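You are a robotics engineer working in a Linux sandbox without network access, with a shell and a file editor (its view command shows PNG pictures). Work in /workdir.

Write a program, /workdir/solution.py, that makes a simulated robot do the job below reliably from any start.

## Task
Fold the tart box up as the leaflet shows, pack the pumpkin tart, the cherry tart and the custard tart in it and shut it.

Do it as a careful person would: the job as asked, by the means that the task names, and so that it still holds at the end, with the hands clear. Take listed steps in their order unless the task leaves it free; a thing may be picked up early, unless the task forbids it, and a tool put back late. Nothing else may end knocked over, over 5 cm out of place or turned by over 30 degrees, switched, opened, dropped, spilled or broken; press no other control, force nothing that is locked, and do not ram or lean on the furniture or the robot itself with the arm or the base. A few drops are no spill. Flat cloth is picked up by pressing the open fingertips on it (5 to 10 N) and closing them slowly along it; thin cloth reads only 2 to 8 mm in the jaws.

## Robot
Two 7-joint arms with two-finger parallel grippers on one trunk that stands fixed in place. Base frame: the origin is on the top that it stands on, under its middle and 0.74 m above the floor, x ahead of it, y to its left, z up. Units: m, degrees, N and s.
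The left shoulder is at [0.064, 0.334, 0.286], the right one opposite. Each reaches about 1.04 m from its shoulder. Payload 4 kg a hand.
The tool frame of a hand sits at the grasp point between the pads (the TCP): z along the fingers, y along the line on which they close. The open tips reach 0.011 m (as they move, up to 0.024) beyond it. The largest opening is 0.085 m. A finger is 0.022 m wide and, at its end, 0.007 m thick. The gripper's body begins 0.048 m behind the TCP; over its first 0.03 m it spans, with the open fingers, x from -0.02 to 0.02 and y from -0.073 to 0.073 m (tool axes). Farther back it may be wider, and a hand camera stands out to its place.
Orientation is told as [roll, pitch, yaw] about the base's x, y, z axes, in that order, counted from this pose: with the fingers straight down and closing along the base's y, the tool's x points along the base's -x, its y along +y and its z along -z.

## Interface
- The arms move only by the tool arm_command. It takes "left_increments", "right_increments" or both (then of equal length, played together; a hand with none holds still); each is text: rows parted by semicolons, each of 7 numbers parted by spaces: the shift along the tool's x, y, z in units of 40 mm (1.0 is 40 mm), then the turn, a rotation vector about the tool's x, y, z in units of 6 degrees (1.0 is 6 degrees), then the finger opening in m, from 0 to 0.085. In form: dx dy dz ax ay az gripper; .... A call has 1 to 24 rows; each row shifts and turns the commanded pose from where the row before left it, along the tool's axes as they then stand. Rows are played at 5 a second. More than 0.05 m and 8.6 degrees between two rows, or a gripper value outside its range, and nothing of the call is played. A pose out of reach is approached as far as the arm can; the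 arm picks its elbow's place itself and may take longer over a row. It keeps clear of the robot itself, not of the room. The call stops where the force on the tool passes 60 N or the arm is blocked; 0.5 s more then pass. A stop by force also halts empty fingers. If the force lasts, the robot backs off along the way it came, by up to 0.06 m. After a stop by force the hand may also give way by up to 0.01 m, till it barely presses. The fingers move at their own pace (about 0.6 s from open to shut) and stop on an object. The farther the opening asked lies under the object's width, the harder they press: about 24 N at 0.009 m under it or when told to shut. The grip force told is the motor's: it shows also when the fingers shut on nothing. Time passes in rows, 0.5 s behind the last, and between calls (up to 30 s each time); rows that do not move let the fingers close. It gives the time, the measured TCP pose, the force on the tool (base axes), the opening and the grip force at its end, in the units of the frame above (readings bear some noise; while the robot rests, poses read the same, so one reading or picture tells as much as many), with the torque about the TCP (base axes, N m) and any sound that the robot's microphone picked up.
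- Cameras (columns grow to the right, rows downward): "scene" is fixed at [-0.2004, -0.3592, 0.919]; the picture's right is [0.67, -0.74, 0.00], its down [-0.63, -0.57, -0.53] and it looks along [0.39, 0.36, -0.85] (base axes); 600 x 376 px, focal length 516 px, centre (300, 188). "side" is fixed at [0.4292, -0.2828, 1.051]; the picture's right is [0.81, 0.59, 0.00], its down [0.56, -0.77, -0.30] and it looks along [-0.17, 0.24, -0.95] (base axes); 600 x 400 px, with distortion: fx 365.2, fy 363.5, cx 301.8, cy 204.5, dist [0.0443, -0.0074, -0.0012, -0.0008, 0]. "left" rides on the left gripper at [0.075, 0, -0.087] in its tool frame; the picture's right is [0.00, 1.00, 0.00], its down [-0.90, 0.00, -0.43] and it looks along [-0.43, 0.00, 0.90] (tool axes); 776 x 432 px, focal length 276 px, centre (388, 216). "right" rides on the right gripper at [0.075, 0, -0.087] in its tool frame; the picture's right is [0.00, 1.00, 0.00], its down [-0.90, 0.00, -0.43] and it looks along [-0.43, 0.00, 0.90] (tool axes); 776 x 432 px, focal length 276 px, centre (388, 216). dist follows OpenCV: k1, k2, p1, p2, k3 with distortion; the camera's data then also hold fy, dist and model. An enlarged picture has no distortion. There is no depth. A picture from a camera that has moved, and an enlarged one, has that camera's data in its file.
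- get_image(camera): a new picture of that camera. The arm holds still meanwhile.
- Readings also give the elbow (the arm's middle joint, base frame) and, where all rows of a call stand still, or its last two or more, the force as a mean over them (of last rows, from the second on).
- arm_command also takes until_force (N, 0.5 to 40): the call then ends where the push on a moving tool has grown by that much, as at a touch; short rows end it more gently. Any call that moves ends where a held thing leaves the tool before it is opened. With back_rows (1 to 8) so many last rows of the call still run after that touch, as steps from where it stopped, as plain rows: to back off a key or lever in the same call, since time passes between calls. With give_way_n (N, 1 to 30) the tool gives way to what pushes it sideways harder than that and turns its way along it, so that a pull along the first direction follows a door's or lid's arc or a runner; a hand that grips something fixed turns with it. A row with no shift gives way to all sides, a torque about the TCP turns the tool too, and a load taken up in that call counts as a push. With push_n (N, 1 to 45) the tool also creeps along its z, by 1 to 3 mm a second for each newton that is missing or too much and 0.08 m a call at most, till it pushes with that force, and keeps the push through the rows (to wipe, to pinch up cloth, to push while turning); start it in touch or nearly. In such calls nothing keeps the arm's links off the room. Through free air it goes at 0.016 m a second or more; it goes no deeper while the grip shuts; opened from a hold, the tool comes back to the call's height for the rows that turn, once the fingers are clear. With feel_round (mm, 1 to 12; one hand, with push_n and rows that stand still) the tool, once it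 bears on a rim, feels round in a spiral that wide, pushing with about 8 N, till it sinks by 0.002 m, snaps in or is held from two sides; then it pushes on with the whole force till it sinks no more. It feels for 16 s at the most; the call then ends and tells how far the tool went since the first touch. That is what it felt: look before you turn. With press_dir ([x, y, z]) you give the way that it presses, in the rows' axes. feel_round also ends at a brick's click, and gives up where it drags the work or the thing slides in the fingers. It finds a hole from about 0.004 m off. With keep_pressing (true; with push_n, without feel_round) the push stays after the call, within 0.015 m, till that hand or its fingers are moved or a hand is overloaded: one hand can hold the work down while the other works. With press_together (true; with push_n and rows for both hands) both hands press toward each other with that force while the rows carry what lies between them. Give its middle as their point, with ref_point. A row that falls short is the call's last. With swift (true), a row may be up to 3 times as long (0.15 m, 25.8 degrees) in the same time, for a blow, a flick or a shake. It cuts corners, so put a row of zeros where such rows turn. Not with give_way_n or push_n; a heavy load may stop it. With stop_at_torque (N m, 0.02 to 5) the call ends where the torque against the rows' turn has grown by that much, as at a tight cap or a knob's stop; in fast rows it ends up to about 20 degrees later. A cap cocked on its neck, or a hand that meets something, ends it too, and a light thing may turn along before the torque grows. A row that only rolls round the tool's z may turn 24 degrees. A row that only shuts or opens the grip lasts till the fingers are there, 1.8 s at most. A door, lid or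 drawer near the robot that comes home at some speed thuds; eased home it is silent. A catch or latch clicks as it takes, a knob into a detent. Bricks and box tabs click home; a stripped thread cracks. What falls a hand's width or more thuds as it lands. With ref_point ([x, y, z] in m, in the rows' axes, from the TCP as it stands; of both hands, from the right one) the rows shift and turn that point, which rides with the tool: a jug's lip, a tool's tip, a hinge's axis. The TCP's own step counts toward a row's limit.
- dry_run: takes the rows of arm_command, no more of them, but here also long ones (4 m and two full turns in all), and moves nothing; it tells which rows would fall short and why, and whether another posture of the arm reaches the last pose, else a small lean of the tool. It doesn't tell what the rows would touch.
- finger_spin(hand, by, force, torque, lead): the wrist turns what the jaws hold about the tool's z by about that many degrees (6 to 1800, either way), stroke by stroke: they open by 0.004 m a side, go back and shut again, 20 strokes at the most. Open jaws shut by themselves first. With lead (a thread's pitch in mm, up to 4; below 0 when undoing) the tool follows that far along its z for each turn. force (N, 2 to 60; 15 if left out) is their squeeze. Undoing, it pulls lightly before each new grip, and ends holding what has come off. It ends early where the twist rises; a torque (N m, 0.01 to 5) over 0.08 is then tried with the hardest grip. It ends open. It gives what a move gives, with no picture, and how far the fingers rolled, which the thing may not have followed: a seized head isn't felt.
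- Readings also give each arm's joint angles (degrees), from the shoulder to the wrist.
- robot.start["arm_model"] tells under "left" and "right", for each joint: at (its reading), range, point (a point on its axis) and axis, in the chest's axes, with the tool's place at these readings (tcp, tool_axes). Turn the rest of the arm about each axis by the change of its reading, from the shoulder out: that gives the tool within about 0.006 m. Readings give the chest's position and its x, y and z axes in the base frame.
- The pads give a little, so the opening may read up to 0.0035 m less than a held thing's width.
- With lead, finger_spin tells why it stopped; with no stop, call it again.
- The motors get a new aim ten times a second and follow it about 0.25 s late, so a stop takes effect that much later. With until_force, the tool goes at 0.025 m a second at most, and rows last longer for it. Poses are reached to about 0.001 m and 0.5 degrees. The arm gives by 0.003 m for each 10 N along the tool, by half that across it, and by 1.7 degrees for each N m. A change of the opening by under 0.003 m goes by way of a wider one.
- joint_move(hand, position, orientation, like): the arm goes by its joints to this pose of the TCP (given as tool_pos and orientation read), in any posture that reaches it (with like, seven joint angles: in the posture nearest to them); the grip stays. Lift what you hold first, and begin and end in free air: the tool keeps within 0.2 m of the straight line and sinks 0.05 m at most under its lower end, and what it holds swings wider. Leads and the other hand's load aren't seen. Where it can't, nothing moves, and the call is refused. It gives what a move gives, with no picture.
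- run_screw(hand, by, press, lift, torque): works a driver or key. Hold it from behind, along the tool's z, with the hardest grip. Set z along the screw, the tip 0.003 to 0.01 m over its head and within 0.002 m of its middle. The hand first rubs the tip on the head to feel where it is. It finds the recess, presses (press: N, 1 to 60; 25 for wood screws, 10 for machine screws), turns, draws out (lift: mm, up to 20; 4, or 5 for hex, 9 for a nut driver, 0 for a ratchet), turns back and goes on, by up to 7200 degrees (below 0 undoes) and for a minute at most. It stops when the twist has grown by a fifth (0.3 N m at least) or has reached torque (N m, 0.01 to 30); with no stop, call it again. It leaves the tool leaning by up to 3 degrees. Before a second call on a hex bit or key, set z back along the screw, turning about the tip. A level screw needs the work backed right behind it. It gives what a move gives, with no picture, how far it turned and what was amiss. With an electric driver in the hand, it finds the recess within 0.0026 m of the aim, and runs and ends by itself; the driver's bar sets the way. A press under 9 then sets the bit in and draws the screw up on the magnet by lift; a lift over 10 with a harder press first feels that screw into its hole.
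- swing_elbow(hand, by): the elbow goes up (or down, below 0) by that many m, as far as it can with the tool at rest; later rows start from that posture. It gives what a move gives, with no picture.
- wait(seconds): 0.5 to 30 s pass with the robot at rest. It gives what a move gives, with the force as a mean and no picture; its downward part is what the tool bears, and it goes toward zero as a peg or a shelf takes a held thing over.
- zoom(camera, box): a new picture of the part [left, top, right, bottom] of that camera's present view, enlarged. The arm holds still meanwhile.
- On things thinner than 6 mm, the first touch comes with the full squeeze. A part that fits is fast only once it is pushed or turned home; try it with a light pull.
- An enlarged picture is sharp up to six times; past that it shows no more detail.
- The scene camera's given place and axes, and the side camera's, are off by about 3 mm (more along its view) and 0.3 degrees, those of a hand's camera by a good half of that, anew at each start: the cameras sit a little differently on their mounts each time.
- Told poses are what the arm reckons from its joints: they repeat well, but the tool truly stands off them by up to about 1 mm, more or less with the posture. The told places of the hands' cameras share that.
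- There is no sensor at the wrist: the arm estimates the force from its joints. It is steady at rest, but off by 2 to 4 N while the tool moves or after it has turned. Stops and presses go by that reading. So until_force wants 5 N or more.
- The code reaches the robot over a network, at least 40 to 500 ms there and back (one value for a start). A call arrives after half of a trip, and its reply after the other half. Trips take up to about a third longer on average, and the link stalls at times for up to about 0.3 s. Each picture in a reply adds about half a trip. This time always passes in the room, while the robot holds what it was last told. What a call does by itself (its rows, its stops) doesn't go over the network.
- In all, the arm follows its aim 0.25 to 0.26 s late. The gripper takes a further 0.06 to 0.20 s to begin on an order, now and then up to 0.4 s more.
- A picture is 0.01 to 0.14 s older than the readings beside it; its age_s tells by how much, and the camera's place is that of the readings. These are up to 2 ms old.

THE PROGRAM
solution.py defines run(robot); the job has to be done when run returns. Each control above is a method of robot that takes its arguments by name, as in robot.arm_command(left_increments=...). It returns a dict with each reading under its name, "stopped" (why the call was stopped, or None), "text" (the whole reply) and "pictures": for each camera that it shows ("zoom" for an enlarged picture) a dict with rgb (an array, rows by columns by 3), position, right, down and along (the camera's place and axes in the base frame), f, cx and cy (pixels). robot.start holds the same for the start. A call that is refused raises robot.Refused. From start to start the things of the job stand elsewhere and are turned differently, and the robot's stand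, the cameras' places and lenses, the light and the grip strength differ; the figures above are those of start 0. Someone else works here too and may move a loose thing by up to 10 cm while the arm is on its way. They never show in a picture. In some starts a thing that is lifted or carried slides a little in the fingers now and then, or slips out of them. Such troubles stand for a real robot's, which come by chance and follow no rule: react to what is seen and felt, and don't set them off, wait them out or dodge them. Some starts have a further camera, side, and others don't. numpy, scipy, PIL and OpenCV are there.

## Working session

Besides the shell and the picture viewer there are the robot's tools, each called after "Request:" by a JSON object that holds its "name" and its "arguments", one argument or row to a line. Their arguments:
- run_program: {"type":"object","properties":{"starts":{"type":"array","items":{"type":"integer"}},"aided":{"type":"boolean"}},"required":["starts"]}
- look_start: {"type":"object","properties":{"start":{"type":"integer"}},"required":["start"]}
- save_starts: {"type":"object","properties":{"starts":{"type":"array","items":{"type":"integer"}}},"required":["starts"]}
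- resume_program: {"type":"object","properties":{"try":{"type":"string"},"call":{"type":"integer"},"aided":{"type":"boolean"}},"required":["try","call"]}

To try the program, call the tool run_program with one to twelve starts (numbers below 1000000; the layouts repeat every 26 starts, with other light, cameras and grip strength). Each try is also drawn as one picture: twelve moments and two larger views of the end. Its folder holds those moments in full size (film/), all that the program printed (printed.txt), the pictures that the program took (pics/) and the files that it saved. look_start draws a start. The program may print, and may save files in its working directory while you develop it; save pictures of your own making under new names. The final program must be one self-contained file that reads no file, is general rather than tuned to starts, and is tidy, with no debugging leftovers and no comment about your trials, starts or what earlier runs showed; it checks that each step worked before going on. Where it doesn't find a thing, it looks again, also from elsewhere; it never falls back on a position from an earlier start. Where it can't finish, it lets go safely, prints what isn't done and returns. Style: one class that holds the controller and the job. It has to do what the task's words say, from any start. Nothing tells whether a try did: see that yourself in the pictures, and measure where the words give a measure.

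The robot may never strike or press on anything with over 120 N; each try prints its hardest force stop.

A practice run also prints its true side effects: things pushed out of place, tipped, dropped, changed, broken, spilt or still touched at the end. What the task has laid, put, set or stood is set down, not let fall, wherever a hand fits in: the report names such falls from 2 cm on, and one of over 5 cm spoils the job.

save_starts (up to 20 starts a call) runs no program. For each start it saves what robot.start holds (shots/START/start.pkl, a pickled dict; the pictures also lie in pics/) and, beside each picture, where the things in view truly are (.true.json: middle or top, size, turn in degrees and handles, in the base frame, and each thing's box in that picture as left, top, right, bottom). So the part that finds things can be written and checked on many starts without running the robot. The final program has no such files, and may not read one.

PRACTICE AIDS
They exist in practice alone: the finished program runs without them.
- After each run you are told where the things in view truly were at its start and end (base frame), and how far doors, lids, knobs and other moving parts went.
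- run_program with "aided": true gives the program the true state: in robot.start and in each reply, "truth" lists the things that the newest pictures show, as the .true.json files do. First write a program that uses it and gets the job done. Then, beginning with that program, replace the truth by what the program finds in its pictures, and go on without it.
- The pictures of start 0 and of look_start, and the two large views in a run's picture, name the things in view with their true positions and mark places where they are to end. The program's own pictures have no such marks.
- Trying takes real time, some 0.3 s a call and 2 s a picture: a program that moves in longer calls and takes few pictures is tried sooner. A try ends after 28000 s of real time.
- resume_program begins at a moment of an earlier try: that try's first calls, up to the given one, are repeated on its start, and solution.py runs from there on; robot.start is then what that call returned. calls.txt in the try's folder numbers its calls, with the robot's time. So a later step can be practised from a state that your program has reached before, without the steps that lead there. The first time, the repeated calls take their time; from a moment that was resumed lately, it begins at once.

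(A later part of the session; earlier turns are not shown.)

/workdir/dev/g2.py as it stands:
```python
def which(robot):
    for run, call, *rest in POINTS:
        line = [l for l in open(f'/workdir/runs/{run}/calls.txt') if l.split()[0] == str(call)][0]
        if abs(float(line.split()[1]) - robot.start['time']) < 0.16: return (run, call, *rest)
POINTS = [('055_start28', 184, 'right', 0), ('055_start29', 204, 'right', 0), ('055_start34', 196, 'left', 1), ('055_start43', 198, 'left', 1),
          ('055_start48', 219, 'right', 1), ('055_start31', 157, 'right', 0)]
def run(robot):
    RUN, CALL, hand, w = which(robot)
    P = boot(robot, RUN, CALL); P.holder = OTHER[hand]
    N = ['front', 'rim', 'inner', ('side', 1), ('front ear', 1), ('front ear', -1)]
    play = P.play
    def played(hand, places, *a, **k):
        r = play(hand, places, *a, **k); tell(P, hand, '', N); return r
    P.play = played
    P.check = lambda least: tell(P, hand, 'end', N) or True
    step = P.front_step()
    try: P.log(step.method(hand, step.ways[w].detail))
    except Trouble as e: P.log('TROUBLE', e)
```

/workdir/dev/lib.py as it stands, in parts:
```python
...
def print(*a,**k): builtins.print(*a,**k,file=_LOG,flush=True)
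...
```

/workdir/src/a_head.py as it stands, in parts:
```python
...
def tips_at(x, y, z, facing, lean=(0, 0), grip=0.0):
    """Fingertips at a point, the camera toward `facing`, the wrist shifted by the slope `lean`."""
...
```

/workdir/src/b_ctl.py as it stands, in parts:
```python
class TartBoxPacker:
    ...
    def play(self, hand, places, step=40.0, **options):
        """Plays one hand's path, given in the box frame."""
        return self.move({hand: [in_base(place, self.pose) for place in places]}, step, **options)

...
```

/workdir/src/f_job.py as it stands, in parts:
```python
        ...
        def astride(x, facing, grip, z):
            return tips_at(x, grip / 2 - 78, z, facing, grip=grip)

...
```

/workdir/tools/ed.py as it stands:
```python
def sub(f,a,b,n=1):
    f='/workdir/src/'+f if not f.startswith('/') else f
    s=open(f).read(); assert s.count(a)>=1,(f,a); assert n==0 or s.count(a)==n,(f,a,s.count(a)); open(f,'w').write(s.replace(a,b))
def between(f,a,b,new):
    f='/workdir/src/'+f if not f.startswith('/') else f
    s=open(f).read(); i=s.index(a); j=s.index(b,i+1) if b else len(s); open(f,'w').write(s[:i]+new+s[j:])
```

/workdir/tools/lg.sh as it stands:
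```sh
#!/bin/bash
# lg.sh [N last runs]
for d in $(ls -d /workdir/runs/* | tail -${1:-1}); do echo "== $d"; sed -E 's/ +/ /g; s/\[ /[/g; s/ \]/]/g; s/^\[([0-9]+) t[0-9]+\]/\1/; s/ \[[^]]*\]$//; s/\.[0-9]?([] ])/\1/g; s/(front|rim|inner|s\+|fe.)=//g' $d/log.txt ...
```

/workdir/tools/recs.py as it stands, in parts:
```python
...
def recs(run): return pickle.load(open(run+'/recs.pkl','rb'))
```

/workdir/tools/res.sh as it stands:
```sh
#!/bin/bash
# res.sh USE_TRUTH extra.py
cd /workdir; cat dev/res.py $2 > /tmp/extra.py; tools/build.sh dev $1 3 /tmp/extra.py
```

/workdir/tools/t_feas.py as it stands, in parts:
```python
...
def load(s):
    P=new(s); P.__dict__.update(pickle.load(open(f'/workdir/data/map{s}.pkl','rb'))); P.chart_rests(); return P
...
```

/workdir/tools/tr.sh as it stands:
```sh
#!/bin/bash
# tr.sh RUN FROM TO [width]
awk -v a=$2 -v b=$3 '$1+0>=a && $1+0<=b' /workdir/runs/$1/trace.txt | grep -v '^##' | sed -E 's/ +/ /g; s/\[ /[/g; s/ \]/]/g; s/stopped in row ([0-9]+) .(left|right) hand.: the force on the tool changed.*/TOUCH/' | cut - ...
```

Request:
{"name": "resume_program", "arguments": {
  "try": "055_start28",
  "call": 184,
  "aided": true
}}

```text
start 28: the program ran to its end; ended at 342 s after 17 calls; force stops 0; side effects: tart box is still touched; tart box inner is still touched; picture: runs/059_start28/film.png
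truly, at the start (base frame, m): tart box middle [0.243, 0.115, 0.002], turned 48.0 degrees; pumpkin tart middle [0.316, -0.194, 0.019], turned 80.0 degrees; tart box inside top [0.242, 0.116, 0.003], turned 48.0 degrees; cherry tart middle [0.231, -0.179, 0.019], turned 80.0 degrees; custard tart middle [0.147, -0.165, 0.019], turned 80.0 degrees; tart box right front ear middle [0.386, 0.127, 0.002], turned to -0.0 degrees (shut 90.0, open 0.0); tart box inner wall middle [0.351, 0.018, 0.002], turned to 0.0 degrees (shut 90.0, open 0.0); tart box wall top middle [0.333, 0.034, 0.002], turned to -0.0 degrees (shut 90.0, open 0.0); tart box front wall middle [0.315, 0.05, 0.002], turned to -0.0 degrees (shut 90.0, open 0.0); tart box right side middle [0.313, 0.193, 0.002], turned to 0.0 degrees (shut 90.0, open 0.0); tart box left front ear middle [0.247, -0.029, 0.002], turned to -0.0 degrees (shut 90.0, open 0.0); tart board middle [0.231, -0.179, 0.005], turned 80.0 degrees; tart box right back ear middle [0.24, 0.257, 0.002], turned to 0.0 degrees (shut 90.0, open 0.0); tart box left side middle [0.173, 0.037, 0.002], turned to 0.0 degrees (shut 90.0, open 0.0)
truly, at the end (base frame, m): tart box middle [0.317, 0.096, 0.001], turned 18.0 degrees; pumpkin tart middle [0.316, -0.194, 0.019], turned 80.0 degrees; tart box inside top [0.316, 0.097, 0.003], turned 18.0 degrees; cherry tart middle [0.231, -0.179, 0.019], turned 80.0 degrees; custard tart middle [0.147, -0.165, 0.019], turned 80.0 degrees; tart box inner wall middle [0.344, 0.014, 0.051], turned to 37.9 degrees (shut 90.0, open 0.0); tart box right back ear middle [0.354, 0.185, 0.025], turned to 90.6 degrees (shut 90.0, open 0.0); tart box wall top middle [0.349, -0.002, 0.036], turned to 56.5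 degrees (shut 90.0, open 0.0); tart box back wall middle [0.286, 0.188, 0.001], turned to 0.4 degrees (shut 90.0, open 0.0); tart box front wall middle [0.345, 0.01, 0.017], turned to 48.6 degrees (shut 90.0, open 0.0); tart box left front ear middle [0.282, 0.005, 0.026], turned to 86.1 degrees (shut 90.0, open 0.0); tart box right side middle [0.399, 0.123, 0.022], turned to 82.4 degrees (shut 90.0, open 0.0); tart box right front ear middle [0.398, 0.045, 0.025], turned to 88.1 degrees (shut 90.0, open 0.0); tart box left back ear middle [0.233, 0.145, 0.025], turned to 89.8 degrees (shut 90.0, open 0.0); tart box left side middle [0.234, 0.068, 0.022], turned to 81.2 degrees (shut 90.0, open 0.0); tart box lid middle [0.257, 0.275, 0.002], turned to -0.1 degrees (shut 90.0, open 0.0)
truly, parts that move: tart box right front ear turns from 90 (shut) to 0 (open) degrees: -0 at the start, -0 to 99 on the way, 88.1 at the end; tart box inner wall turns from 90 (shut) to 0 (open) degrees: 0 at the start, 0 to 71.5 on the way, 37.9 at the end; tart box wall top turns from 90 (shut) to 0 (open) degrees: -0 at the start, -0 to 97.7 on the way, 56.5 at the end; tart box front wall turns from 90 (shut) to 0 (open) degrees: -0 at the start, -0.2 to 91 on the way, 48.6 at the end; tart box right side turns from 90 (shut) to 0 (open) degrees: 0 at the start, 0 to 90.4 on the way, 82.4 at the end; tart box left front ear turns from 90 (shut) to 0 (open) degrees: -0 at the start, -0 to 98.9 on the way, 86.1 at the end; tart box right back ear turns from 90 (shut) to 0 (open) degrees: 0 at the start, 0 to 90.6 on the way, 90.6 at the end; tart box left side turns from 90 (shut) to 0 (open) degrees: 0 at the start, 0 to 90.4 on the way, 81.2 at the end
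```

```bash
cd /workdir; tools/lg.sh | tail -12
```

```text
191 [-10 -71 49] F [2 1 6] g40 88 68 16 84 96 96
192 [-9 -62 39] F [0 1 7] g41 91 75 22 87 99 99
193 [-9 -66 12] F [0 -1 8] g23 91 98 55 90 92 92
194 [-9 -67 12] F [-0 0 10] g21 89 96 61 90 90 90
195 [-9 -67 12] F [-1 4 9] g20 88 96 62 90 90 90
196 [-8 -67 12] F [-1 7 8] g20 88 95 64 90 90 90
197 [-8 -67 12] F [-1 10 10] g20 88 93 66 90 90 90
198 [-8 -68 12] F [0 14 6] g19 88 90 71 90 90 90
199 [-8 -68 12] F [0 0 11] g19 88 90 72 90 90 90
201 [-10 -74 55] F [-0 -1 4] g9 49 56 38 82 88 86
201 end [-10 -74 55] F [-0 -1 4] g9 49 56 38 82 88 86
201 False
```

```bash
cd /workdir; python - <<'EOF'
import glob,re
for d in sorted(glob.glob('runs/055*')+glob.glob('runs/048*')):
    L=[l for l in open(d+'/trace.txt') if not l.startswith('##')]; out=[]
    for i,l in enumerate(L):
        m=re.match(r'(\d+) t\d+ fold . \[\s*(\S+)\s+(\S+)\s+(\S+?)\s*\] F\[\s*(\S+)\s+(\S+)\s+(\S+?)\s*\] g(\S+)',l)
        if m and float(m.group(4))<25 and 30<float(m.group(8))<50 and -66<float(m.group(3))<-55 and abs(abs(float(m.group(2)))-10)<4 and 'stopped' not in l:
            j=i+1
            while j<len(L) and 'set_grip' not in L[j] and j<i+5: j+=1
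            g=re.search(r' g(\S+)',L[j-1]).group(1); out.append(f'{m.group(1)}:z{m.group(4)} Fz{m.group(7)} g{m.group(8)}->{g}')
    print(d[-11:],' | '.join(out))
EOF
cat runs/059_start28/trace.txt | tail -1 >/dev/null; python - <<'EOF'
import pickle,glob
for d in sorted(glob.glob('/workdir/runs/055*')):
    try: R=pickle.load(open(d+'/recs.pkl','rb'))
    except Exception: continue
    f=[v for r in R for m in r['views'] for k,v in m['r'].items() if 'finger_force' in k]
    if f: print(d[-7:],round(max(f),1),end='; ')
EOF
```

```text
/048_start0 
/048_start1 
048_start22 
/048_start7 
055_start28 191:z9.6 Fz10.1 g39.3->20.4 | 213:z5.6 Fz0.8 g35.2->9.6
055_start29 211:z4.7 Fz-0.1 g34.8->0.0 | 234:z4.9 Fz-2.8 g34.8->0.0 | 276:z5.1 Fz-0.9 g34.8->0.0 | 299:z5. Fz-0.4 g35.2->0.0
055_start30 195:z6.6 Fz4.6 g36.0->9.3
055_start31 164:z10.9 Fz10.5 g40.0->35.8 | 165:z13.2 Fz11. g35.8->35.8 | 191:z5.8 Fz1.9 g35.8->9.3
055_start33 236:z5.7 Fz3.1 g35.2->9.7
055_start34 203:z4.2 Fz0.2 g34.8->0.0 | 226:z4.9 Fz1.1 g34.8->0.0 | 249:z3.8 Fz0. g34.8->0.0 | 272:z4.7 Fz0.4 g34.8->0.0 | 313:z4.4 Fz0.5 g34.8->0.0 | 336:z5.8 Fz0.2 g34.8->0.0
055_start43 205:z8.3 Fz8.6 g41.2->33.6 | 207:z12.8 Fz24.3 g33.6->33.6 | 327:z7.1 Fz1.1 g35.2->0.0 | 350:z7.6 Fz5.8 g35.2->0.0
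055_start48 226:z10.8 Fz9.3 g42.2->40.0 | 227:z12.6 Fz8.8 g40.0->40.0 | 347:z5.2 Fz3. g35.5->9.2
055_start50 179:z5.5 Fz1.6 g35.6->9.2
055_start51 
start28 21.1; start29 34.6; start30 28.6; start31 22.3; start33 19.9; start34 24.8; start43 17.7; start48 20.1; start50 34.9; 
```

```bash
cd /workdir; cat > /tmp/e4.py <<'EOF'
import sys; sys.path.insert(0,'/workdir/tools')
from ed import *
between('f_job.py',"            # The fingers turn on the inner wall","            squeezed = ",'''            # The fingers turn on the inner wall and open astride it. The inner one follows its edge down and slips off it.
            self.play(hand, [tips_at(x, y, z, facing, grip=grip) for y, z, grip in (
                (-53, 47, 0), (-36, 47, 0), (-36, 47, 0))])
            self.play(hand, [tips_at(x, y, z, facing, grip=grip) for y, z, grip in (
                (-44, 47, 16), (-52, 47, 32), (-61, 47, 50), (-61, 47, 50), (-61, 38, 50))])
            self.play(hand, [astride(x, facing, *p) for p in ((43, 33), (43, 29), (39.5, 22), (36, 16))], 7)
            self.play(hand, [astride(x, facing, *p) for p in ((36, 9), (32.5, 5))], 7)
            self.play(hand, [tips_at(x, y, 5, facing, grip=grip) for y, grip in ((-66, 27), (-69, 20))]
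                      + [tips_at(x, y, 5, facing, grip=15)._replace(grip=0) for y in (-72, -74, -74, -72)])
''')
EOF
python /tmp/e4.py; tools/res.sh 1 dev/g2.py
```

```text
1830 solution.py
```

Request:
{"name": "resume_program", "arguments": {
  "try": "055_start28",
  "call": 184,
  "aided": true
}}

```text
start 28: the program ran to its end; ended at 343 s after 15 calls; force stops 0; side effects: tart box is still touched; tart box inner is still touched; picture: runs/060_start28/film.png
truly, at the start (base frame, m): tart box middle [0.243, 0.115, 0.002], turned 48.0 degrees; pumpkin tart middle [0.316, -0.194, 0.019], turned 80.0 degrees; tart box inside top [0.242, 0.116, 0.003], turned 48.0 degrees; cherry tart middle [0.231, -0.179, 0.019], turned 80.0 degrees; custard tart middle [0.147, -0.165, 0.019], turned 80.0 degrees; tart box right front ear middle [0.386, 0.127, 0.002], turned to -0.0 degrees (shut 90.0, open 0.0); tart box inner wall middle [0.351, 0.018, 0.002], turned to 0.0 degrees (shut 90.0, open 0.0); tart box wall top middle [0.333, 0.034, 0.002], turned to -0.0 degrees (shut 90.0, open 0.0); tart box front wall middle [0.315, 0.05, 0.002], turned to -0.0 degrees (shut 90.0, open 0.0); tart box right side middle [0.313, 0.193, 0.002], turned to 0.0 degrees (shut 90.0, open 0.0); tart box left front ear middle [0.247, -0.029, 0.002], turned to -0.0 degrees (shut 90.0, open 0.0); tart board middle [0.231, -0.179, 0.005], turned 80.0 degrees; tart box right back ear middle [0.24, 0.257, 0.002], turned to 0.0 degrees (shut 90.0, open 0.0); tart box left side middle [0.173, 0.037, 0.002], turned to 0.0 degrees (shut 90.0, open 0.0)
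truly, at the end (base frame, m): tart box middle [0.316, 0.096, 0.001], turned 18.0 degrees; pumpkin tart middle [0.316, -0.194, 0.019], turned 80.0 degrees; tart box inside top [0.316, 0.098, 0.003], turned 18.0 degrees; cherry tart middle [0.231, -0.179, 0.019], turned 80.0 degrees; custard tart middle [0.147, -0.165, 0.019], turned 80.0 degrees; tart box inner wall middle [0.342, 0.019, 0.047], turned to 13.2 degrees (shut 90.0, open 0.0); tart box right back ear middle [0.354, 0.185, 0.025], turned to 90.6 degrees (shut 90.0, open 0.0); tart box wall top middle [0.348, 0.0, 0.035], turned to 88.7 degrees (shut 90.0, open 0.0); tart box back wall middle [0.286, 0.189, 0.001], turned to 0.4 degrees (shut 90.0, open 0.0); tart box front wall middle [0.345, 0.011, 0.017], turned to 48.9 degrees (shut 90.0, open 0.0); tart box left front ear middle [0.281, 0.006, 0.026], turned to 86.1 degrees (shut 90.0, open 0.0); tart box right side middle [0.399, 0.123, 0.022], turned to 82.4 degrees (shut 90.0, open 0.0); tart box right front ear middle [0.398, 0.045, 0.025], turned to 86.9 degrees (shut 90.0, open 0.0); tart box left back ear middle [0.233, 0.146, 0.025], turned to 89.8 degrees (shut 90.0, open 0.0); tart box left side middle [0.234, 0.069, 0.022], turned to 81.2 degrees (shut 90.0, open 0.0); tart box lid middle [0.257, 0.276, 0.002], turned to -0.1 degrees (shut 90.0, open 0.0)
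truly, parts that move: tart box right front ear turns from 90 (shut) to 0 (open) degrees: -0 at the start, -0 to 123.4 on the way, 86.9 at the end; tart box inner wall turns from 90 (shut) to 0 (open) degrees: 0 at the start, 0 to 20.8 on the way, 13.2 at the end; tart box wall top turns from 90 (shut) to 0 (open) degrees: -0 at the start, -0 to 92.5 on the way, 88.7 at the end; tart box front wall turns from 90 (shut) to 0 (open) degrees: -0 at the start, -0.2 to 91.3 on the way, 48.9 at the end; tart box right side turns from 90 (shut) to 0 (open) degrees: 0 at the start, 0 to 92 on the way, 82.4 at the end; tart box left front ear turns from 90 (shut) to 0 (open) degrees: -0 at the start, -0 to 124.4 on the way, 86.1 at the end; tart box right back ear turns from 90 (shut) to 0 (open) degrees: 0 at the start, 0 to 90.6 on the way, 90.6 at the end; tart box left side turns from 90 (shut) to 0 (open) degrees: 0 at the start, 0 to 91.9 on the way, 81.2 at the end
```

```bash
cd /workdir; tools/lg.sh | tail -10
```

```text
189 [-9 -132 34] F [-0 -3 0] g0 7 67 14 82 89 86
190 [-9 -59 46] F [-1 1 8] g0 87 69 20 84 95 95
191 [-10 -35 48] F [1 -2 5] g0 91 68 16 84 100 100
192 [-10 -61 43] F [0 -2 12] g52 61 78 9 82 89 86
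193 [-9 -55 32] F [-3 1 24] g56 90 88 8 92 123 124
194 [-8 -54 13] F [1 4 11] g44 79 92 18 92 104 103
195 [-7 -60 15] F [-0 11 12] g44 70 91 21 91 89 89
199 [-10 -72 53] F [0 0 3] g0 49 89 13 82 87 86
199 end [-10 -72 53] F [0 0 3] g0 49 89 13 82 87 86
199 False
```

```bash
cd /workdir; cat > /tmp/e4.py <<'EOF'
import sys; sys.path.insert(0,'/workdir/tools')
from ed import *
between('f_job.py',"            # The fingers turn on the inner wall","            self.play(hand, [astride(x, facing, *p) for p in ((36, 9)",'''            # The fingers turn on the inner wall and open astride it. The inner one follows its edge down and slips off it.
            self.play(hand, [tips_at(x, y, z, facing, grip=grip) for y, z, grip in (
                (-50, 47, 0), (-61, 47, 20), (-71, 47, 40), (-71, 47, 40), (-70, 39, 40))])
            self.play(hand, [astride(x, facing, *p) for p in ((40, 35), (43, 32), (43, 28))], 7)
            self.play(hand, [astride(x, facing, *p) for p in ((40, 22), (37, 16))], 7)
''')
sub('f_job.py','((36, 9), (32.5, 5))','((37, 9), (33, 5))')
EOF
python /tmp/e4.py; tools/res.sh 1 dev/g2.py
```

```text
1829 solution.py
```

Request:
{"name": "resume_program", "arguments": {
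  "try": "055_start28",
  "call": 184,
  "aided": true
}}

```text
start 28: the program ran to its end; ended at 340 s after 14 calls; force stops 0; side effects: tart box is still touched; tart box roll is still touched; picture: runs/061_start28/film.png
truly, at the start (base frame, m): tart box middle [0.243, 0.115, 0.002], turned 48.0 degrees; pumpkin tart middle [0.316, -0.194, 0.019], turned 80.0 degrees; tart box inside top [0.242, 0.116, 0.003], turned 48.0 degrees; cherry tart middle [0.231, -0.179, 0.019], turned 80.0 degrees; custard tart middle [0.147, -0.165, 0.019], turned 80.0 degrees; tart box right front ear middle [0.386, 0.127, 0.002], turned to -0.0 degrees (shut 90.0, open 0.0); tart box inner wall middle [0.351, 0.018, 0.002], turned to 0.0 degrees (shut 90.0, open 0.0); tart box wall top middle [0.333, 0.034, 0.002], turned to -0.0 degrees (shut 90.0, open 0.0); tart box front wall middle [0.315, 0.05, 0.002], turned to -0.0 degrees (shut 90.0, open 0.0); tart box right side middle [0.313, 0.193, 0.002], turned to 0.0 degrees (shut 90.0, open 0.0); tart box left front ear middle [0.247, -0.029, 0.002], turned to -0.0 degrees (shut 90.0, open 0.0); tart board middle [0.231, -0.179, 0.005], turned 80.0 degrees; tart box right back ear middle [0.24, 0.257, 0.002], turned to 0.0 degrees (shut 90.0, open 0.0); tart box left side middle [0.173, 0.037, 0.002], turned to 0.0 degrees (shut 90.0, open 0.0)
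truly, at the end (base frame, m): tart box middle [0.316, 0.097, 0.001], turned 18.0 degrees; pumpkin tart middle [0.316, -0.194, 0.019], turned 80.0 degrees; tart box inside top [0.316, 0.098, 0.003], turned 18.0 degrees; cherry tart middle [0.231, -0.179, 0.019], turned 80.0 degrees; custard tart middle [0.147, -0.165, 0.019], turned 80.0 degrees; tart box wall top middle [0.339, 0.027, 0.043], turned to 81.5 degrees (shut 90.0, open 0.0); tart box right back ear middle [0.352, 0.185, 0.022], turned to 90.6 degrees (shut 90.0, open 0.0); tart box inner wall middle [0.338, 0.031, 0.023], turned to 97.4 degrees (shut 90.0, open 0.0); tart box front wall middle [0.34, 0.024, 0.022], turned to 89.7 degrees (shut 90.0, open 0.0); tart box back wall middle [0.286, 0.189, 0.001], turned to 0.4 degrees (shut 90.0, open 0.0); tart box left front ear middle [0.283, 0.009, 0.023], turned to 89.9 degrees (shut 90.0, open 0.0); tart box right side middle [0.396, 0.123, 0.022], turned to 88.5 degrees (shut 90.0, open 0.0); tart box right front ear middle [0.395, 0.045, 0.023], turned to 89.9 degrees (shut 90.0, open 0.0); tart box left back ear middle [0.235, 0.147, 0.022], turned to 89.8 degrees (shut 90.0, open 0.0); tart box left side middle [0.236, 0.071, 0.022], turned to 88.5 degrees (shut 90.0, open 0.0); tart box lid middle [0.257, 0.277, 0.002], turned to -0.1 degrees (shut 90.0, open 0.0)
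truly, parts that move: tart box right front ear turns from 90 (shut) to 0 (open) degrees: -0 at the start, -0 to 98.3 on the way, 89.9 at the end; tart box inner wall turns from 90 (shut) to 0 (open) degrees: 0 at the start, 0 to 108.6 on the way, 97.4 at the end; tart box wall top turns from 90 (shut) to 0 (open) degrees: -0 at the start, -0 to 95.5 on the way, 81.5 at the end; tart box front wall turns from 90 (shut) to 0 (open) degrees: -0 at the start, -0.2 to 90.9 on the way, 89.7 at the end; tart box right side turns from 90 (shut) to 0 (open) degrees: 0 at the start, 0 to 90 on the way, 88.5 at the end; tart box left front ear turns from 90 (shut) to 0 (open) degrees: -0 at the start, -0 to 98.3 on the way, 89.9 at the end; tart box right back ear turns from 90 (shut) to 0 (open) degrees: 0 at the start, 0 to 90.6 on the way, 90.6 at the end; tart box left side turns from 90 (shut) to 0 (open) degrees: 0 at the start, 0 to 90 on the way, 88.5 at the end
```

```bash
cd /workdir; tools/lg.sh | tail -10
```

```text
190 [-9 -60 46] F [-0 1 8] g0 88 68 22 84 96 96
191 [-10 -66 42] F [0 1 8] g40 90 74 20 86 98 98
192 [-9 -56 33] F [0 -4 10] g45 91 71 34 87 98 98
193 [-10 -59 19] F [-0 -2 8] g39 91 94 39 90 94 94
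194 [-9 -61 7] F [0 0 4] g34 90 96 46 90 92 91
195 [-9 -73 5] F [0 -2 4] g9 90 72 109 88 90 90
197 [-10 -72 53] F [0 0 1] g0 90 74 104 88 90 90
198 heard heard: click, click
198 end [-10 -71 43] F [-3 -0 18] g0 90 82 97 88 90 90
198 True
```

Request:
{"name": "resume_program", "arguments": {
  "try": "055_start29",
  "call": 204,
  "aided": true
}}

```text
start 29: the program ran to its end; ended at 403 s after 15 calls; force stops 0; side effects: tart box is still touched; tart box roll is still touched; picture: runs/062_start29/film.png
truly, at the start (base frame, m): tart box middle [0.151, 0.157, 0.002], turned 126.0 degrees; pumpkin tart middle [0.247, -0.151, 0.019], turned -180.0 degrees; tart box inside top [0.15, 0.156, 0.003], turned 126.0 degrees; cherry tart middle [0.247, -0.237, 0.019], turned -180.0 degrees; custard tart middle [0.248, -0.323, 0.019], turned -180.0 degrees; tart box left front ear middle [0.293, 0.131, 0.002], turned to -0.0 degrees (shut 90.0, open 0.0); tart board middle [0.247, -0.237, 0.005], turned -180.0 degrees; tart box inner wall middle [0.268, 0.242, 0.002], turned to 0.0 degrees (shut 90.0, open 0.0); tart box wall top middle [0.249, 0.229, 0.002], turned to 0.0 degrees (shut 90.0, open 0.0); tart box front wall middle [0.23, 0.214, 0.002], turned to -0.0 degrees (shut 90.0, open 0.0); tart box left side middle [0.213, 0.073, 0.002], turned to 0.0 degrees (shut 90.0, open 0.0)
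truly, at the end (base frame, m): tart box middle [0.297, 0.103, 0.001], turned 16.0 degrees; pumpkin tart middle [0.247, -0.151, 0.019], turned -180.0 degrees; tart box inside top [0.296, 0.104, 0.003], turned 16.0 degrees; cherry tart middle [0.247, -0.237, 0.019], turned -180.0 degrees; custard tart middle [0.248, -0.323, 0.019], turned -180.0 degrees; tart box wall top middle [0.317, 0.033, 0.043], turned to 81.7 degrees (shut 90.0, open 0.0); tart box right back ear middle [0.336, 0.19, 0.022], turned to 90.2 degrees (shut 90.0, open 0.0); tart box inner wall middle [0.316, 0.036, 0.023], turned to 97.2 degrees (shut 90.0, open 0.0); tart box front wall middle [0.318, 0.029, 0.022], turned to 90.7 degrees (shut 90.0, open 0.0); tart box back wall middle [0.27, 0.196, 0.001], turned to 0.5 degrees (shut 90.0, open 0.0); tart box left front ear middle [0.26, 0.017, 0.023], turned to 90.9 degrees (shut 90.0, open 0.0); tart box right side middle [0.378, 0.126, 0.022], turned to 88.6 degrees (shut 90.0, open 0.0); tart box right front ear middle [0.374, 0.049, 0.023], turned to 90.9 degrees (shut 90.0, open 0.0); tart box left back ear middle [0.218, 0.157, 0.022], turned to 88.3 degrees (shut 90.0, open 0.0); tart box left side middle [0.216, 0.079, 0.022], turned to 88.6 degrees (shut 90.0, open 0.0); tart box lid middle [0.245, 0.285, 0.002], turned to -0.3 degrees (shut 90.0, open 0.0)
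truly, parts that move: tart box left front ear turns from 90 (shut) to 0 (open) degrees: -0 at the start, -4.1 to 152.8 on the way, 90.9 at the end; tart box inner wall turns from 90 (shut) to 0 (open) degrees: 0 at the start, 0 to 109.1 on the way, 97.2 at the end; tart box wall top turns from 90 (shut) to 0 (open) degrees: 0 at the start, 0 to 89.2 on the way, 81.7 at the end; tart box front wall turns from 90 (shut) to 0 (open) degrees: -0 at the start, -0.2 to 91 on the way, 90.7 at the end; tart box left side turns from 90 (shut) to 0 (open) degrees: 0 at the start, 0 to 136.3 on the way, 88.6 at the end; tart box right front ear turns from 90 (shut) to 0 (open) degrees: -0 at the start, -1.2 to 152.9 on the way, 90.9 at the end; tart box left back ear turns from 90 (shut) to 0 (open) degrees: 0 at the start, -4.1 to 155.5 on the way, 88.3 at the end; tart box right side turns from 90 (shut) to 0 (open) degrees: 0 at the start, 0 to 134.8 on the way, 88.6 at the end
```

Request:
{"name": "resume_program", "arguments": {
  "try": "055_start43",
  "call": 198,
  "aided": true
}}

```text
start 43: the program ran to its end; ended at 421 s after 15 calls; force stops 0; side effects: tart box is still touched; tart box roll is still touched; picture: runs/063_start43/film.png
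truly, at the start (base frame, m): tart box middle [0.173, 0.166, 0.002], turned 95.0 degrees; pumpkin tart middle [0.355, 0.462, 0.019], turned -164.0 degrees; tart box inside top [0.172, 0.166, 0.003], turned 95.0 degrees; cherry tart middle [0.379, 0.379, 0.019], turned -164.0 degrees; custard tart middle [0.403, 0.297, 0.019], turned -164.0 degrees; tart box leaflet middle [0.435, -0.112, 0.133], turned -130.0 degrees; tart box left front ear middle [0.281, 0.071, 0.002], turned to -0.0 degrees (shut 90.0, open 0.0); tart box inner wall middle [0.317, 0.179, 0.002], turned to 0.0 degrees (shut 90.0, open 0.0); tart box wall top middle [0.294, 0.177, 0.002], turned to -0.0 degrees (shut 90.0, open 0.0); tart box front wall middle [0.27, 0.175, 0.002], turned to -0.0 degrees (shut 90.0, open 0.0); tart box left side middle [0.182, 0.062, 0.002], turned to 0.0 degrees (shut 90.0, open 0.0); tart board middle [0.379, 0.379, 0.005], turned -164.0 degrees; tart box right front ear middle [0.263, 0.279, 0.002], turned to -0.0 degrees (shut 90.0, open 0.0); tart box left back ear middle [0.086, 0.054, 0.002], turned to 0.0 degrees (shut 90.0, open 0.0); tart box right side middle [0.164, 0.27, 0.002], turned to 0.0 degrees (shut 90.0, open 0.0); tart box back wall middle [0.076, 0.158, 0.002], turned to -0.0 degrees (shut 90.0, open 0.0)
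truly, at the end (base frame, m): tart box middle [0.173, 0.103, 0.001], turned 116.0 degrees; pumpkin tart middle [0.355, 0.462, 0.019], turned -164.0 degrees; tart box inside top [0.172, 0.102, 0.003], turned 116.0 degrees; cherry tart middle [0.379, 0.379, 0.019], turned -164.0 degrees; custard tart middle [0.403, 0.297, 0.019], turned -164.0 degrees; tart box wall top middle [0.239, 0.135, 0.043], turned to 82.9 degrees (shut 90.0, open 0.0); tart box right back ear middle [0.081, 0.126, 0.022], turned to 91.6 degrees (shut 90.0, open 0.0); tart box inner wall middle [0.236, 0.133, 0.023], turned to 96.1 degrees (shut 90.0, open 0.0); tart box front wall middle [0.242, 0.136, 0.022], turned to 89.3 degrees (shut 90.0, open 0.0); tart box back wall middle [0.086, 0.06, 0.002], turned to 0.6 degrees (shut 90.0, open 0.0); tart box left front ear middle [0.265, 0.082, 0.023], turned to 89.5 degrees (shut 90.0, open 0.0); tart box right side middle [0.136, 0.179, 0.022], turned to 88.6 degrees (shut 90.0, open 0.0); tart box right front ear middle [0.214, 0.188, 0.023], turned to 89.5 degrees (shut 90.0, open 0.0); tart box left back ear middle [0.134, 0.016, 0.022], turned to 89.4 degrees (shut 90.0, open 0.0); tart box left side middle [0.21, 0.027, 0.022], turned to 88.6 degrees (shut 90.0, open 0.0); tart box lid middle [0.003, 0.02, 0.002], turned to -0.4 degrees (shut 90.0, open 0.0)
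truly, parts that move: tart box left front ear turns from 90 (shut) to 0 (open) degrees: -0 at the start, -8.1 to 157.2 on the way, 89.5 at the end; tart box inner wall turns from 90 (shut) to 0 (open) degrees: 0 at the start, 0 to 108.7 on the way, 96.1 at the end; tart box wall top turns from 90 (shut) to 0 (open) degrees: -0 at the start, -0 to 98.3 on the way, 82.9 at the end; tart box front wall turns from 90 (shut) to 0 (open) degrees: -0 at the start, -0.2 to 90.9 on the way, 89.3 at the end; tart box left side turns from 90 (shut) to 0 (open) degrees: 0 at the start, 0 to 138.2 on the way, 88.6 at the end; tart box right front ear turns from 90 (shut) to 0 (open) degrees: -0 at the start, -2.8 to 154.6 on the way, 89.5 at the end; tart box left back ear turns from 90 (shut) to 0 (open) degrees: 0 at the start, -18.6 to 156.9 on the way, 89.4 at the end; tart box right side turns from 90 (shut) to 0 (open) degrees: 0 at the start, 0 to 135.7 on the way, 88.6 at the end
```

```bash
cd /workdir; tools/lg.sh 2
```

```text
== /workdir/runs/062_start29
205 [-10 -182 6] F [1 -1 -5] g0 0 -0 -0 80 86 87
207 [-9 -145 41] F [-1 -7 11] g0 -0 52 19 80 86 87
208 [-10 -181 5] F [-1 -2 1] g0 -0 22 4 80 86 87
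209 [-9 -134 34] F [-0 -3 3] g0 8 62 16 80 86 87
210 [-9 -60 46] F [-1 1 9] g0 87 68 21 84 95 95
211 [-9 -66 42] F [-0 0 6] g40 91 73 20 86 99 99
212 [-9 -56 34] F [-0 -5 13] g45 91 71 31 86 99 99
214 [-9 -59 17] F [-0 -1 4] g37 90 89 42 89 92 91
215 [-9 -63 4] F [2 0 1] g32 88 89 56 89 89 89
216 [-9 -73 2] F [3 0 2] g9 90 71 109 88 90 90
218 [-9 -75 53] F [1 0 0] g0 90 72 106 88 90 90
219 heard heard: click, click
219 end [-9 -73 42] F [-4 -1 19] g0 91 82 97 89 91 91
219 True
== /workdir/runs/063_start43
199 [-9 -181 5] F [-2 1 -1] g0 0 -0 -0 81 89 90
201 [-10 -145 40] F [1 -7 7] g0 -0 53 20 81 89 90
202 [-10 -181 5] F [2 -2 2] g0 -0 23 6 81 89 90
203 [-10 -134 35] F [1 -3 3] g0 8 61 17 81 89 90
204 [-10 -63 45] F [3 -1 11] g0 84 71 25 84 94 92
205 [-10 -68 41] F [2 -1 8] g40 86 76 25 86 93 94
206 [-10 -56 30] F [2 -3 8] g45 91 82 27 89 98 98
207 [-10 -59 18] F [3 -4 8] g39 91 98 34 91 93 93
209 [-10 -62 5] F [1 -1 3] g34 88 94 46 90 89 89
210 [-9 -73 4] F [4 -6 0] g10 90 70 109 88 90 90
212 [-9 -73 53] F [0 -2 2] g0 90 76 102 88 90 90
213 heard heard: click, click | stopped in row 1 (left hand): the forc
213 end [-9 -72 43] F [0 -0 3] g0 89 83 96 89 90 90
213 True
```

```bash
cd /workdir; for r in "055_start33 349 353" "055_start48 458 461" "055_start33 509 516" "055_start33 569 569" "055_start50 201 203" "055_start50 208 208"; do echo "== $r"; tools/tr.sh $r 330; done
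```

```text
== 055_start33 349 353
351 t606 fold r [-0.1 259. 9.9] F[0.5 -0.4 -0.4] g29.9 el84 
352 t607 set_grip<fold r [0.2 259.2 9.8] F[1.7 0.5 -0.9] g2.9 el84 
353 t608 fold r [0.2 256.8 31.9] F[-1.2 1.7 -3.5] g2.9 el105 right hand out of reach, approached as far as the arm can: row 2 (row 2: the arm would meet the other arm; short by 0.013 m and 4.0 degrees)
== 055_start48 458 461
459 t783 fold r [-0.2 259.1 11.1] F[-1.9 -0.1 0.8] g30.0 el75 
460 t785 set_grip<fold r [-0.2 258.9 10.2] F[-1.2 0.5 0.] g3.0 el75 
461 t786 fold r [-0.5 230.7 97.3] F[-2.6 0.2 -2.7] g3.0 el181 right hand out of reach, approached as far as the arm can: row 5 (row 5: the arm would meet the other arm; short by 0.01 m and 3.0 degrees)
== 055_start33 509 516
509 t881 set_grip<take_tart l [423.9 157.1 12.7] F[0.5 -0. -2.1] g52.4 el89 
510 t887 carry<set_tart l [90.6 13.4 51.1] F[2.7 1.1 -1.4] g52.4 el168 
511 t888 raise_elbows<carry l [90.4 13.5 50.9] F[2.3 -0.2 -1.1] g52.4 el168 left hand out of reach, approached as far as the arm can: row 1
512 t889 carry<set_tart l [51.6 -5.4 51.] F[2.3 -0.5 -0.8] g52.4 el357 left hand out of reach, approached as far as the arm can: row 3 (row 3: joint 1 at its end (1 is at the shoulder); short by 0.007 m and 0.0 degrees)
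513 t890 feel_down<let_go l [51.8 -5.8 47.7] F[-1.5 -0.4 0.] g52.4 el362 left hand out of reach, approached as far as the arm can: row 1 (row 1: joint 1 at its end (1 is at the shoulder); short by 0.021 m and 0.0 degrees)
514 t891 lift_hands<let_go l [51.8 -5.9 76.3] F[-1.1 -0.3 -1.2] g52.4 el360 
515 t893 lift_hands<look l [51.6 -6.6 290.1] F[-0. 0.1 -0.9] g52.4 el305 
== 055_start33 569 569
569 t980 travel<travel_alone l [-32.6 19. 140.4] F[-0.3 -0.8 0.3] g71.9 el300 r [75.9 -221.7 315.7] F[-0.5 2.2 -1.4] g0.0 el24 left hand out of reach, approached as far as the arm can: row 5 (row 5: joint 1 at its end (1 is at the shoulder); short by 0.004 m and 3.0 degrees)
== 055_start50 201 203
201 t355 raise_elbows<travel r [-2.3 156.1 134.3] F[-1.1 1.2 -1.2] g0.0 el108 right hand out of reach, approached as far as the arm can: row 1
202 t359 travel l [20.6 -135.8 195.9] F[0.6 -1. 0.9] g0.0 el11 r [-72.1 201.6 116.] F[-1.3 0.8 -0.9] g0.0 el412 right hand out of reach, approached as far as the arm can: row 4 (row 4: the arm would meet the robot's body; short by 0.032 m and 0.0 degrees)
203 t361 set_grip<let_go l [20.6 -135.8 195.7] F[0.8 -0.8 0.9] g14.0 el11 
== 055_start50 208 208
208 t366 travel l [22.1 -122.6 193.7] F[0.8 -0.8 0.] g0.0 el16 r [-72.7 201.5 193.1] F[-0.7 0.5 -0.9] g0.0 el422 right hand out of reach, approached as far as the arm can: row 2 (row 2: the arm would meet the robot's body; short by 0.027 m and 0.0 degrees)
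```

```bash
cd /workdir; for r in "055_start28 228 241" "055_start30 211 224" "055_start50 248 261" "055_start48 21 35"; do echo "== $r"; tools/tr.sh $r 100 | grep -v "lift_h\|raise_elb"; done
```

```text
== 055_start28 228 241
228 t388 hold_down l [53.2 175.1 11.3] F[0.6 -0.4 -0.7] g0.0 el65 
230 t390 feel_down<hold_down l [53.5 175. 4.1] F[0.7 2. 4.2] g0.0 el33 TOUCH
231 t392 hold_down l [53.5 175. 2.9] F[0.5 11.8 40.9] g0.0 el37 
234 t393 raise_edge<fold r [-129.7 175.3 5.6] F[-3.7 -1.6 -2.1] g0.0 el56 
235 t395 feel_down<feel_table r [-128.5 174.8 -0.9] F[0.1 -0.1 1.6] g0.0 el55 TOUCH
236 t396 raise_edge<fold r [-123.3 174.9 -0.9] F[-14.9 -3.2 4.5] g0.0 el58 
237 t398 raise_edge<fold r [-117. 175.1 19.2] F[-0.7 -0.7 1.8] g0.0 el57 
238 t399 raise_edge<fold r [-123.2 175.6 1.9] F[-1.4 0.5 0.8] g0.0 el58 
239 t401 fold r [-86.3 175.6 17.7] F[-1.4 0.5 -1.] g0.0 el59 
240 t402 fold r [-121.7 175.3 35.] F[-1. 0.4 0.5] g0.0 el61 
== 055_start30 211 224
212 t484 hold_down r [-53.1 175.3 10.3] F[0.2 0.6 -1.3] g0.0 el69 
214 t488 feel_down<hold_down r [-52.8 174.5 4.9] F[-0.1 -0.5 2.] g0.0 el45 TOUCH
215 t490 hold_down r [-52.9 174.6 3.5] F[0.7 8.3 42.6] g0.0 el50 
218 t494 raise_edge<fold l [129.8 173.9 5.7] F[-2. -1.4 -0.3] g0.0 el36 
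219 t495 feel_down<feel_table l [129.4 174.4 -0.9] F[0.6 -1.5 3.4] g0.0 el36 TOUCH
220 t497 raise_edge<fold l [122.9 174.7 -0.7] F[15.1 -3.8 2.7] g0.0 el39 
221 t500 raise_edge<fold l [116.7 175.6 19.5] F[-0.8 -1.3 0.7] g0.0 el38 
222 t501 raise_edge<fold l [123.2 175.4 1.] F[1.5 -2.1 -0.3] g0.0 el39 
223 t503 fold l [89.1 176.9 17.4] F[1. -1.9 1.1] g0.0 el41 
224 t505 fold l [120.8 175.6 35.1] F[0.6 -1.2 -0.7] g0.0 el37 
== 055_start50 248 261
249 t446 hold_down l [52.8 175.1 10.7] F[-1.9 1. 1.] g0.0 el32 
250 t448 feel_down<hold_down l [53.3 174.3 2.2] F[-0.1 1.5 -0.5] g0.0 el29 TOUCH
251 t449 hold_down l [53.2 174.4 1.6] F[-4.6 4.1 41.1] g0.0 el28 
254 t451 raise_edge<fold r [-129. 175.1 5.9] F[0.2 -0.8 0.2] g0.0 el45 
255 t452 feel_down<feel_table r [-128.3 174.9 -1.2] F[-0.6 -0.8 0.5] g0.0 el45 TOUCH
256 t454 raise_edge<fold r [-123.4 175.3 -0.7] F[-15.5 -1.1 1.1] g0.0 el49 
257 t456 raise_edge<fold r [-116.9 175.1 19.5] F[-0.7 1.1 -1.2] g0.0 el48 
258 t457 raise_edge<fold r [-124.1 174.6 1.6] F[-1.1 -1.5 -0.1] g0.0 el48 
259 t459 fold r [-86. 175.2 18.5] F[-1.8 0.3 1.1] g0.0 el51 
260 t460 fold r [-120.8 175.4 35.4] F[-2.1 -1.1 -0.8] g0.0 el46 
== 055_start48 21 35
21 t47 hold_down l [56.5 -50.3 10.6] F[-2.2 1.7 -2.7] g0.0 el62 
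22 t48 feel_down<hold_down l [56.6 -50.8 5.2] F[-0.1 -0.7 0.8] g0.0 el63 TOUCH
23 t50 hold_down l [56.5 -50.9 4.1] F[7. -2.3 43.4] g0.0 el61 
26 t52 raise_edge<fold r [-142.4 -49.6 5.7] F[1.1 3.8 2.7] g0.0 el53 
27 t53 feel_down<feel_table r [-141.8 -49.8 -1.] F[0.7 0.4 0.5] g0.0 el52 TOUCH
28 t54 raise_edge<fold r [-136. -50.2 -0.6] F[-15.5 -1.6 6.4] g0.0 el55 
29 t56 raise_edge<fold r [-128.1 -50.4 24.7] F[0.5 -0.2 -0.2] g0.0 el57 
30 t58 raise_edge<fold r [-136.8 -50.4 1.3] F[0.3 -1. 1.] g0.0 el52 
31 t61 fold r [-127.5 -50.5 25.] F[-0.2 0.3 -0.5] g0.0 el64 stopped in row 13 (right hand): the arm 
32 t63 fold r [-73. -49.8 19.4] F[-0.2 -0.2 -1.8] g0.0 el64 
33 t79 pause<fold l [56.3 -50.9 4.1] F[7.5 -2.6 46.] g0.0 el60 r [-72.2 -50.6 19.3] F[-1.4 0.6 -1.4]
34 t81 fold r [-130.4 -50.6 34.9] F[0.4 -0.5 -0.2] g0.0 el60 
```

```bash
cd /workdir; ls; wc -l src/*.py dev/*.py tools/*; cat tools/build.sh; nproc
```

```text
__pycache__
data
dev
last
pics
runs
shots
solution.py
src
start0
tools
   332 src/a_head.py
   157 src/b_ctl.py
   272 src/c_plan.py
   339 src/d_see.py
   128 src/e_look.py
   456 src/f_job.py
     2 src/z_run.py
   104 dev/devsub.py
    16 dev/e1.py
    22 dev/e10.py
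    13 dev/e11.py
    25 dev/e12.py
    18 dev/e13.py
    26 dev/e14.py
    19 dev/e15.py
    32 dev/e16.py
    11 dev/e17.py
    73 dev/e18.py
    45 dev/e19.py
    16 dev/e2.py
    45 dev/e20.py
    22 dev/e21.py
    33 dev/e3.py
    33 dev/e4.py
    34 dev/e5.py
    32 dev/e6.py
    16 dev/e7.py
    17 dev/e8.py
    18 dev/e9.py
    13 dev/f1.py
    22 dev/front_a.py
    13 dev/front_b.py
    19 dev/g1.py
    18 dev/g2.py
   137 dev/lib.py
   117 dev/ops.py
    22 dev/res.py
    23 dev/s1.py
  1678 tools/_built.py
    35 tools/base.py
    27 tools/brief.py
    20 tools/brief2.py
     6 tools/build.sh
    19 tools/draw.py
     6 tools/ed.py
    19 tools/geom.py
    18 tools/grip.py
     2 tools/last.sh
    25 tools/layouts.py
     3 tools/lg.sh
     6 tools/mos.py
    14 tools/recs.py
    22 tools/rect.py
     3 tools/res.sh
    15 tools/summ.py
    41 tools/sweep.py
    18 tools/t_dbg.py
    12 tools/t_elb.py
    20 tools/t_feas.py
    11 tools/t_feas2.py
    11 tools/t_flat.py
    35 tools/t_flow.py
    13 tools/t_front.py
    22 tools/t_map.py
    18 tools/t_mean.py
    12 tools/t_ov.py
    14 tools/t_plan.py
     8 tools/t_see.py
    22 tools/t_sup.py
    21 tools/t_tart.py
    13 tools/t_tart2.py
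    23 tools/t_why.py
     3 tools/tr.sh
  4975 total
#!/bin/bash
# build.sh final | dev USE_TRUTH MAX_BAD [extra.py]
cd /workdir
if [ "$1" = final ]; then cat src/[a-z]_*.py > solution.py
else (cat src/[a-y]_*.py dev/devsub.py; echo "USE_TRUTH=${2:-0}; MAX_BAD=${3:-3}"; [ -n "$4" ] && cat $4) > solution.py; fi
python -c "import ast;ast.parse(open('solution.py').read())" && wc -l solution.py
2
```

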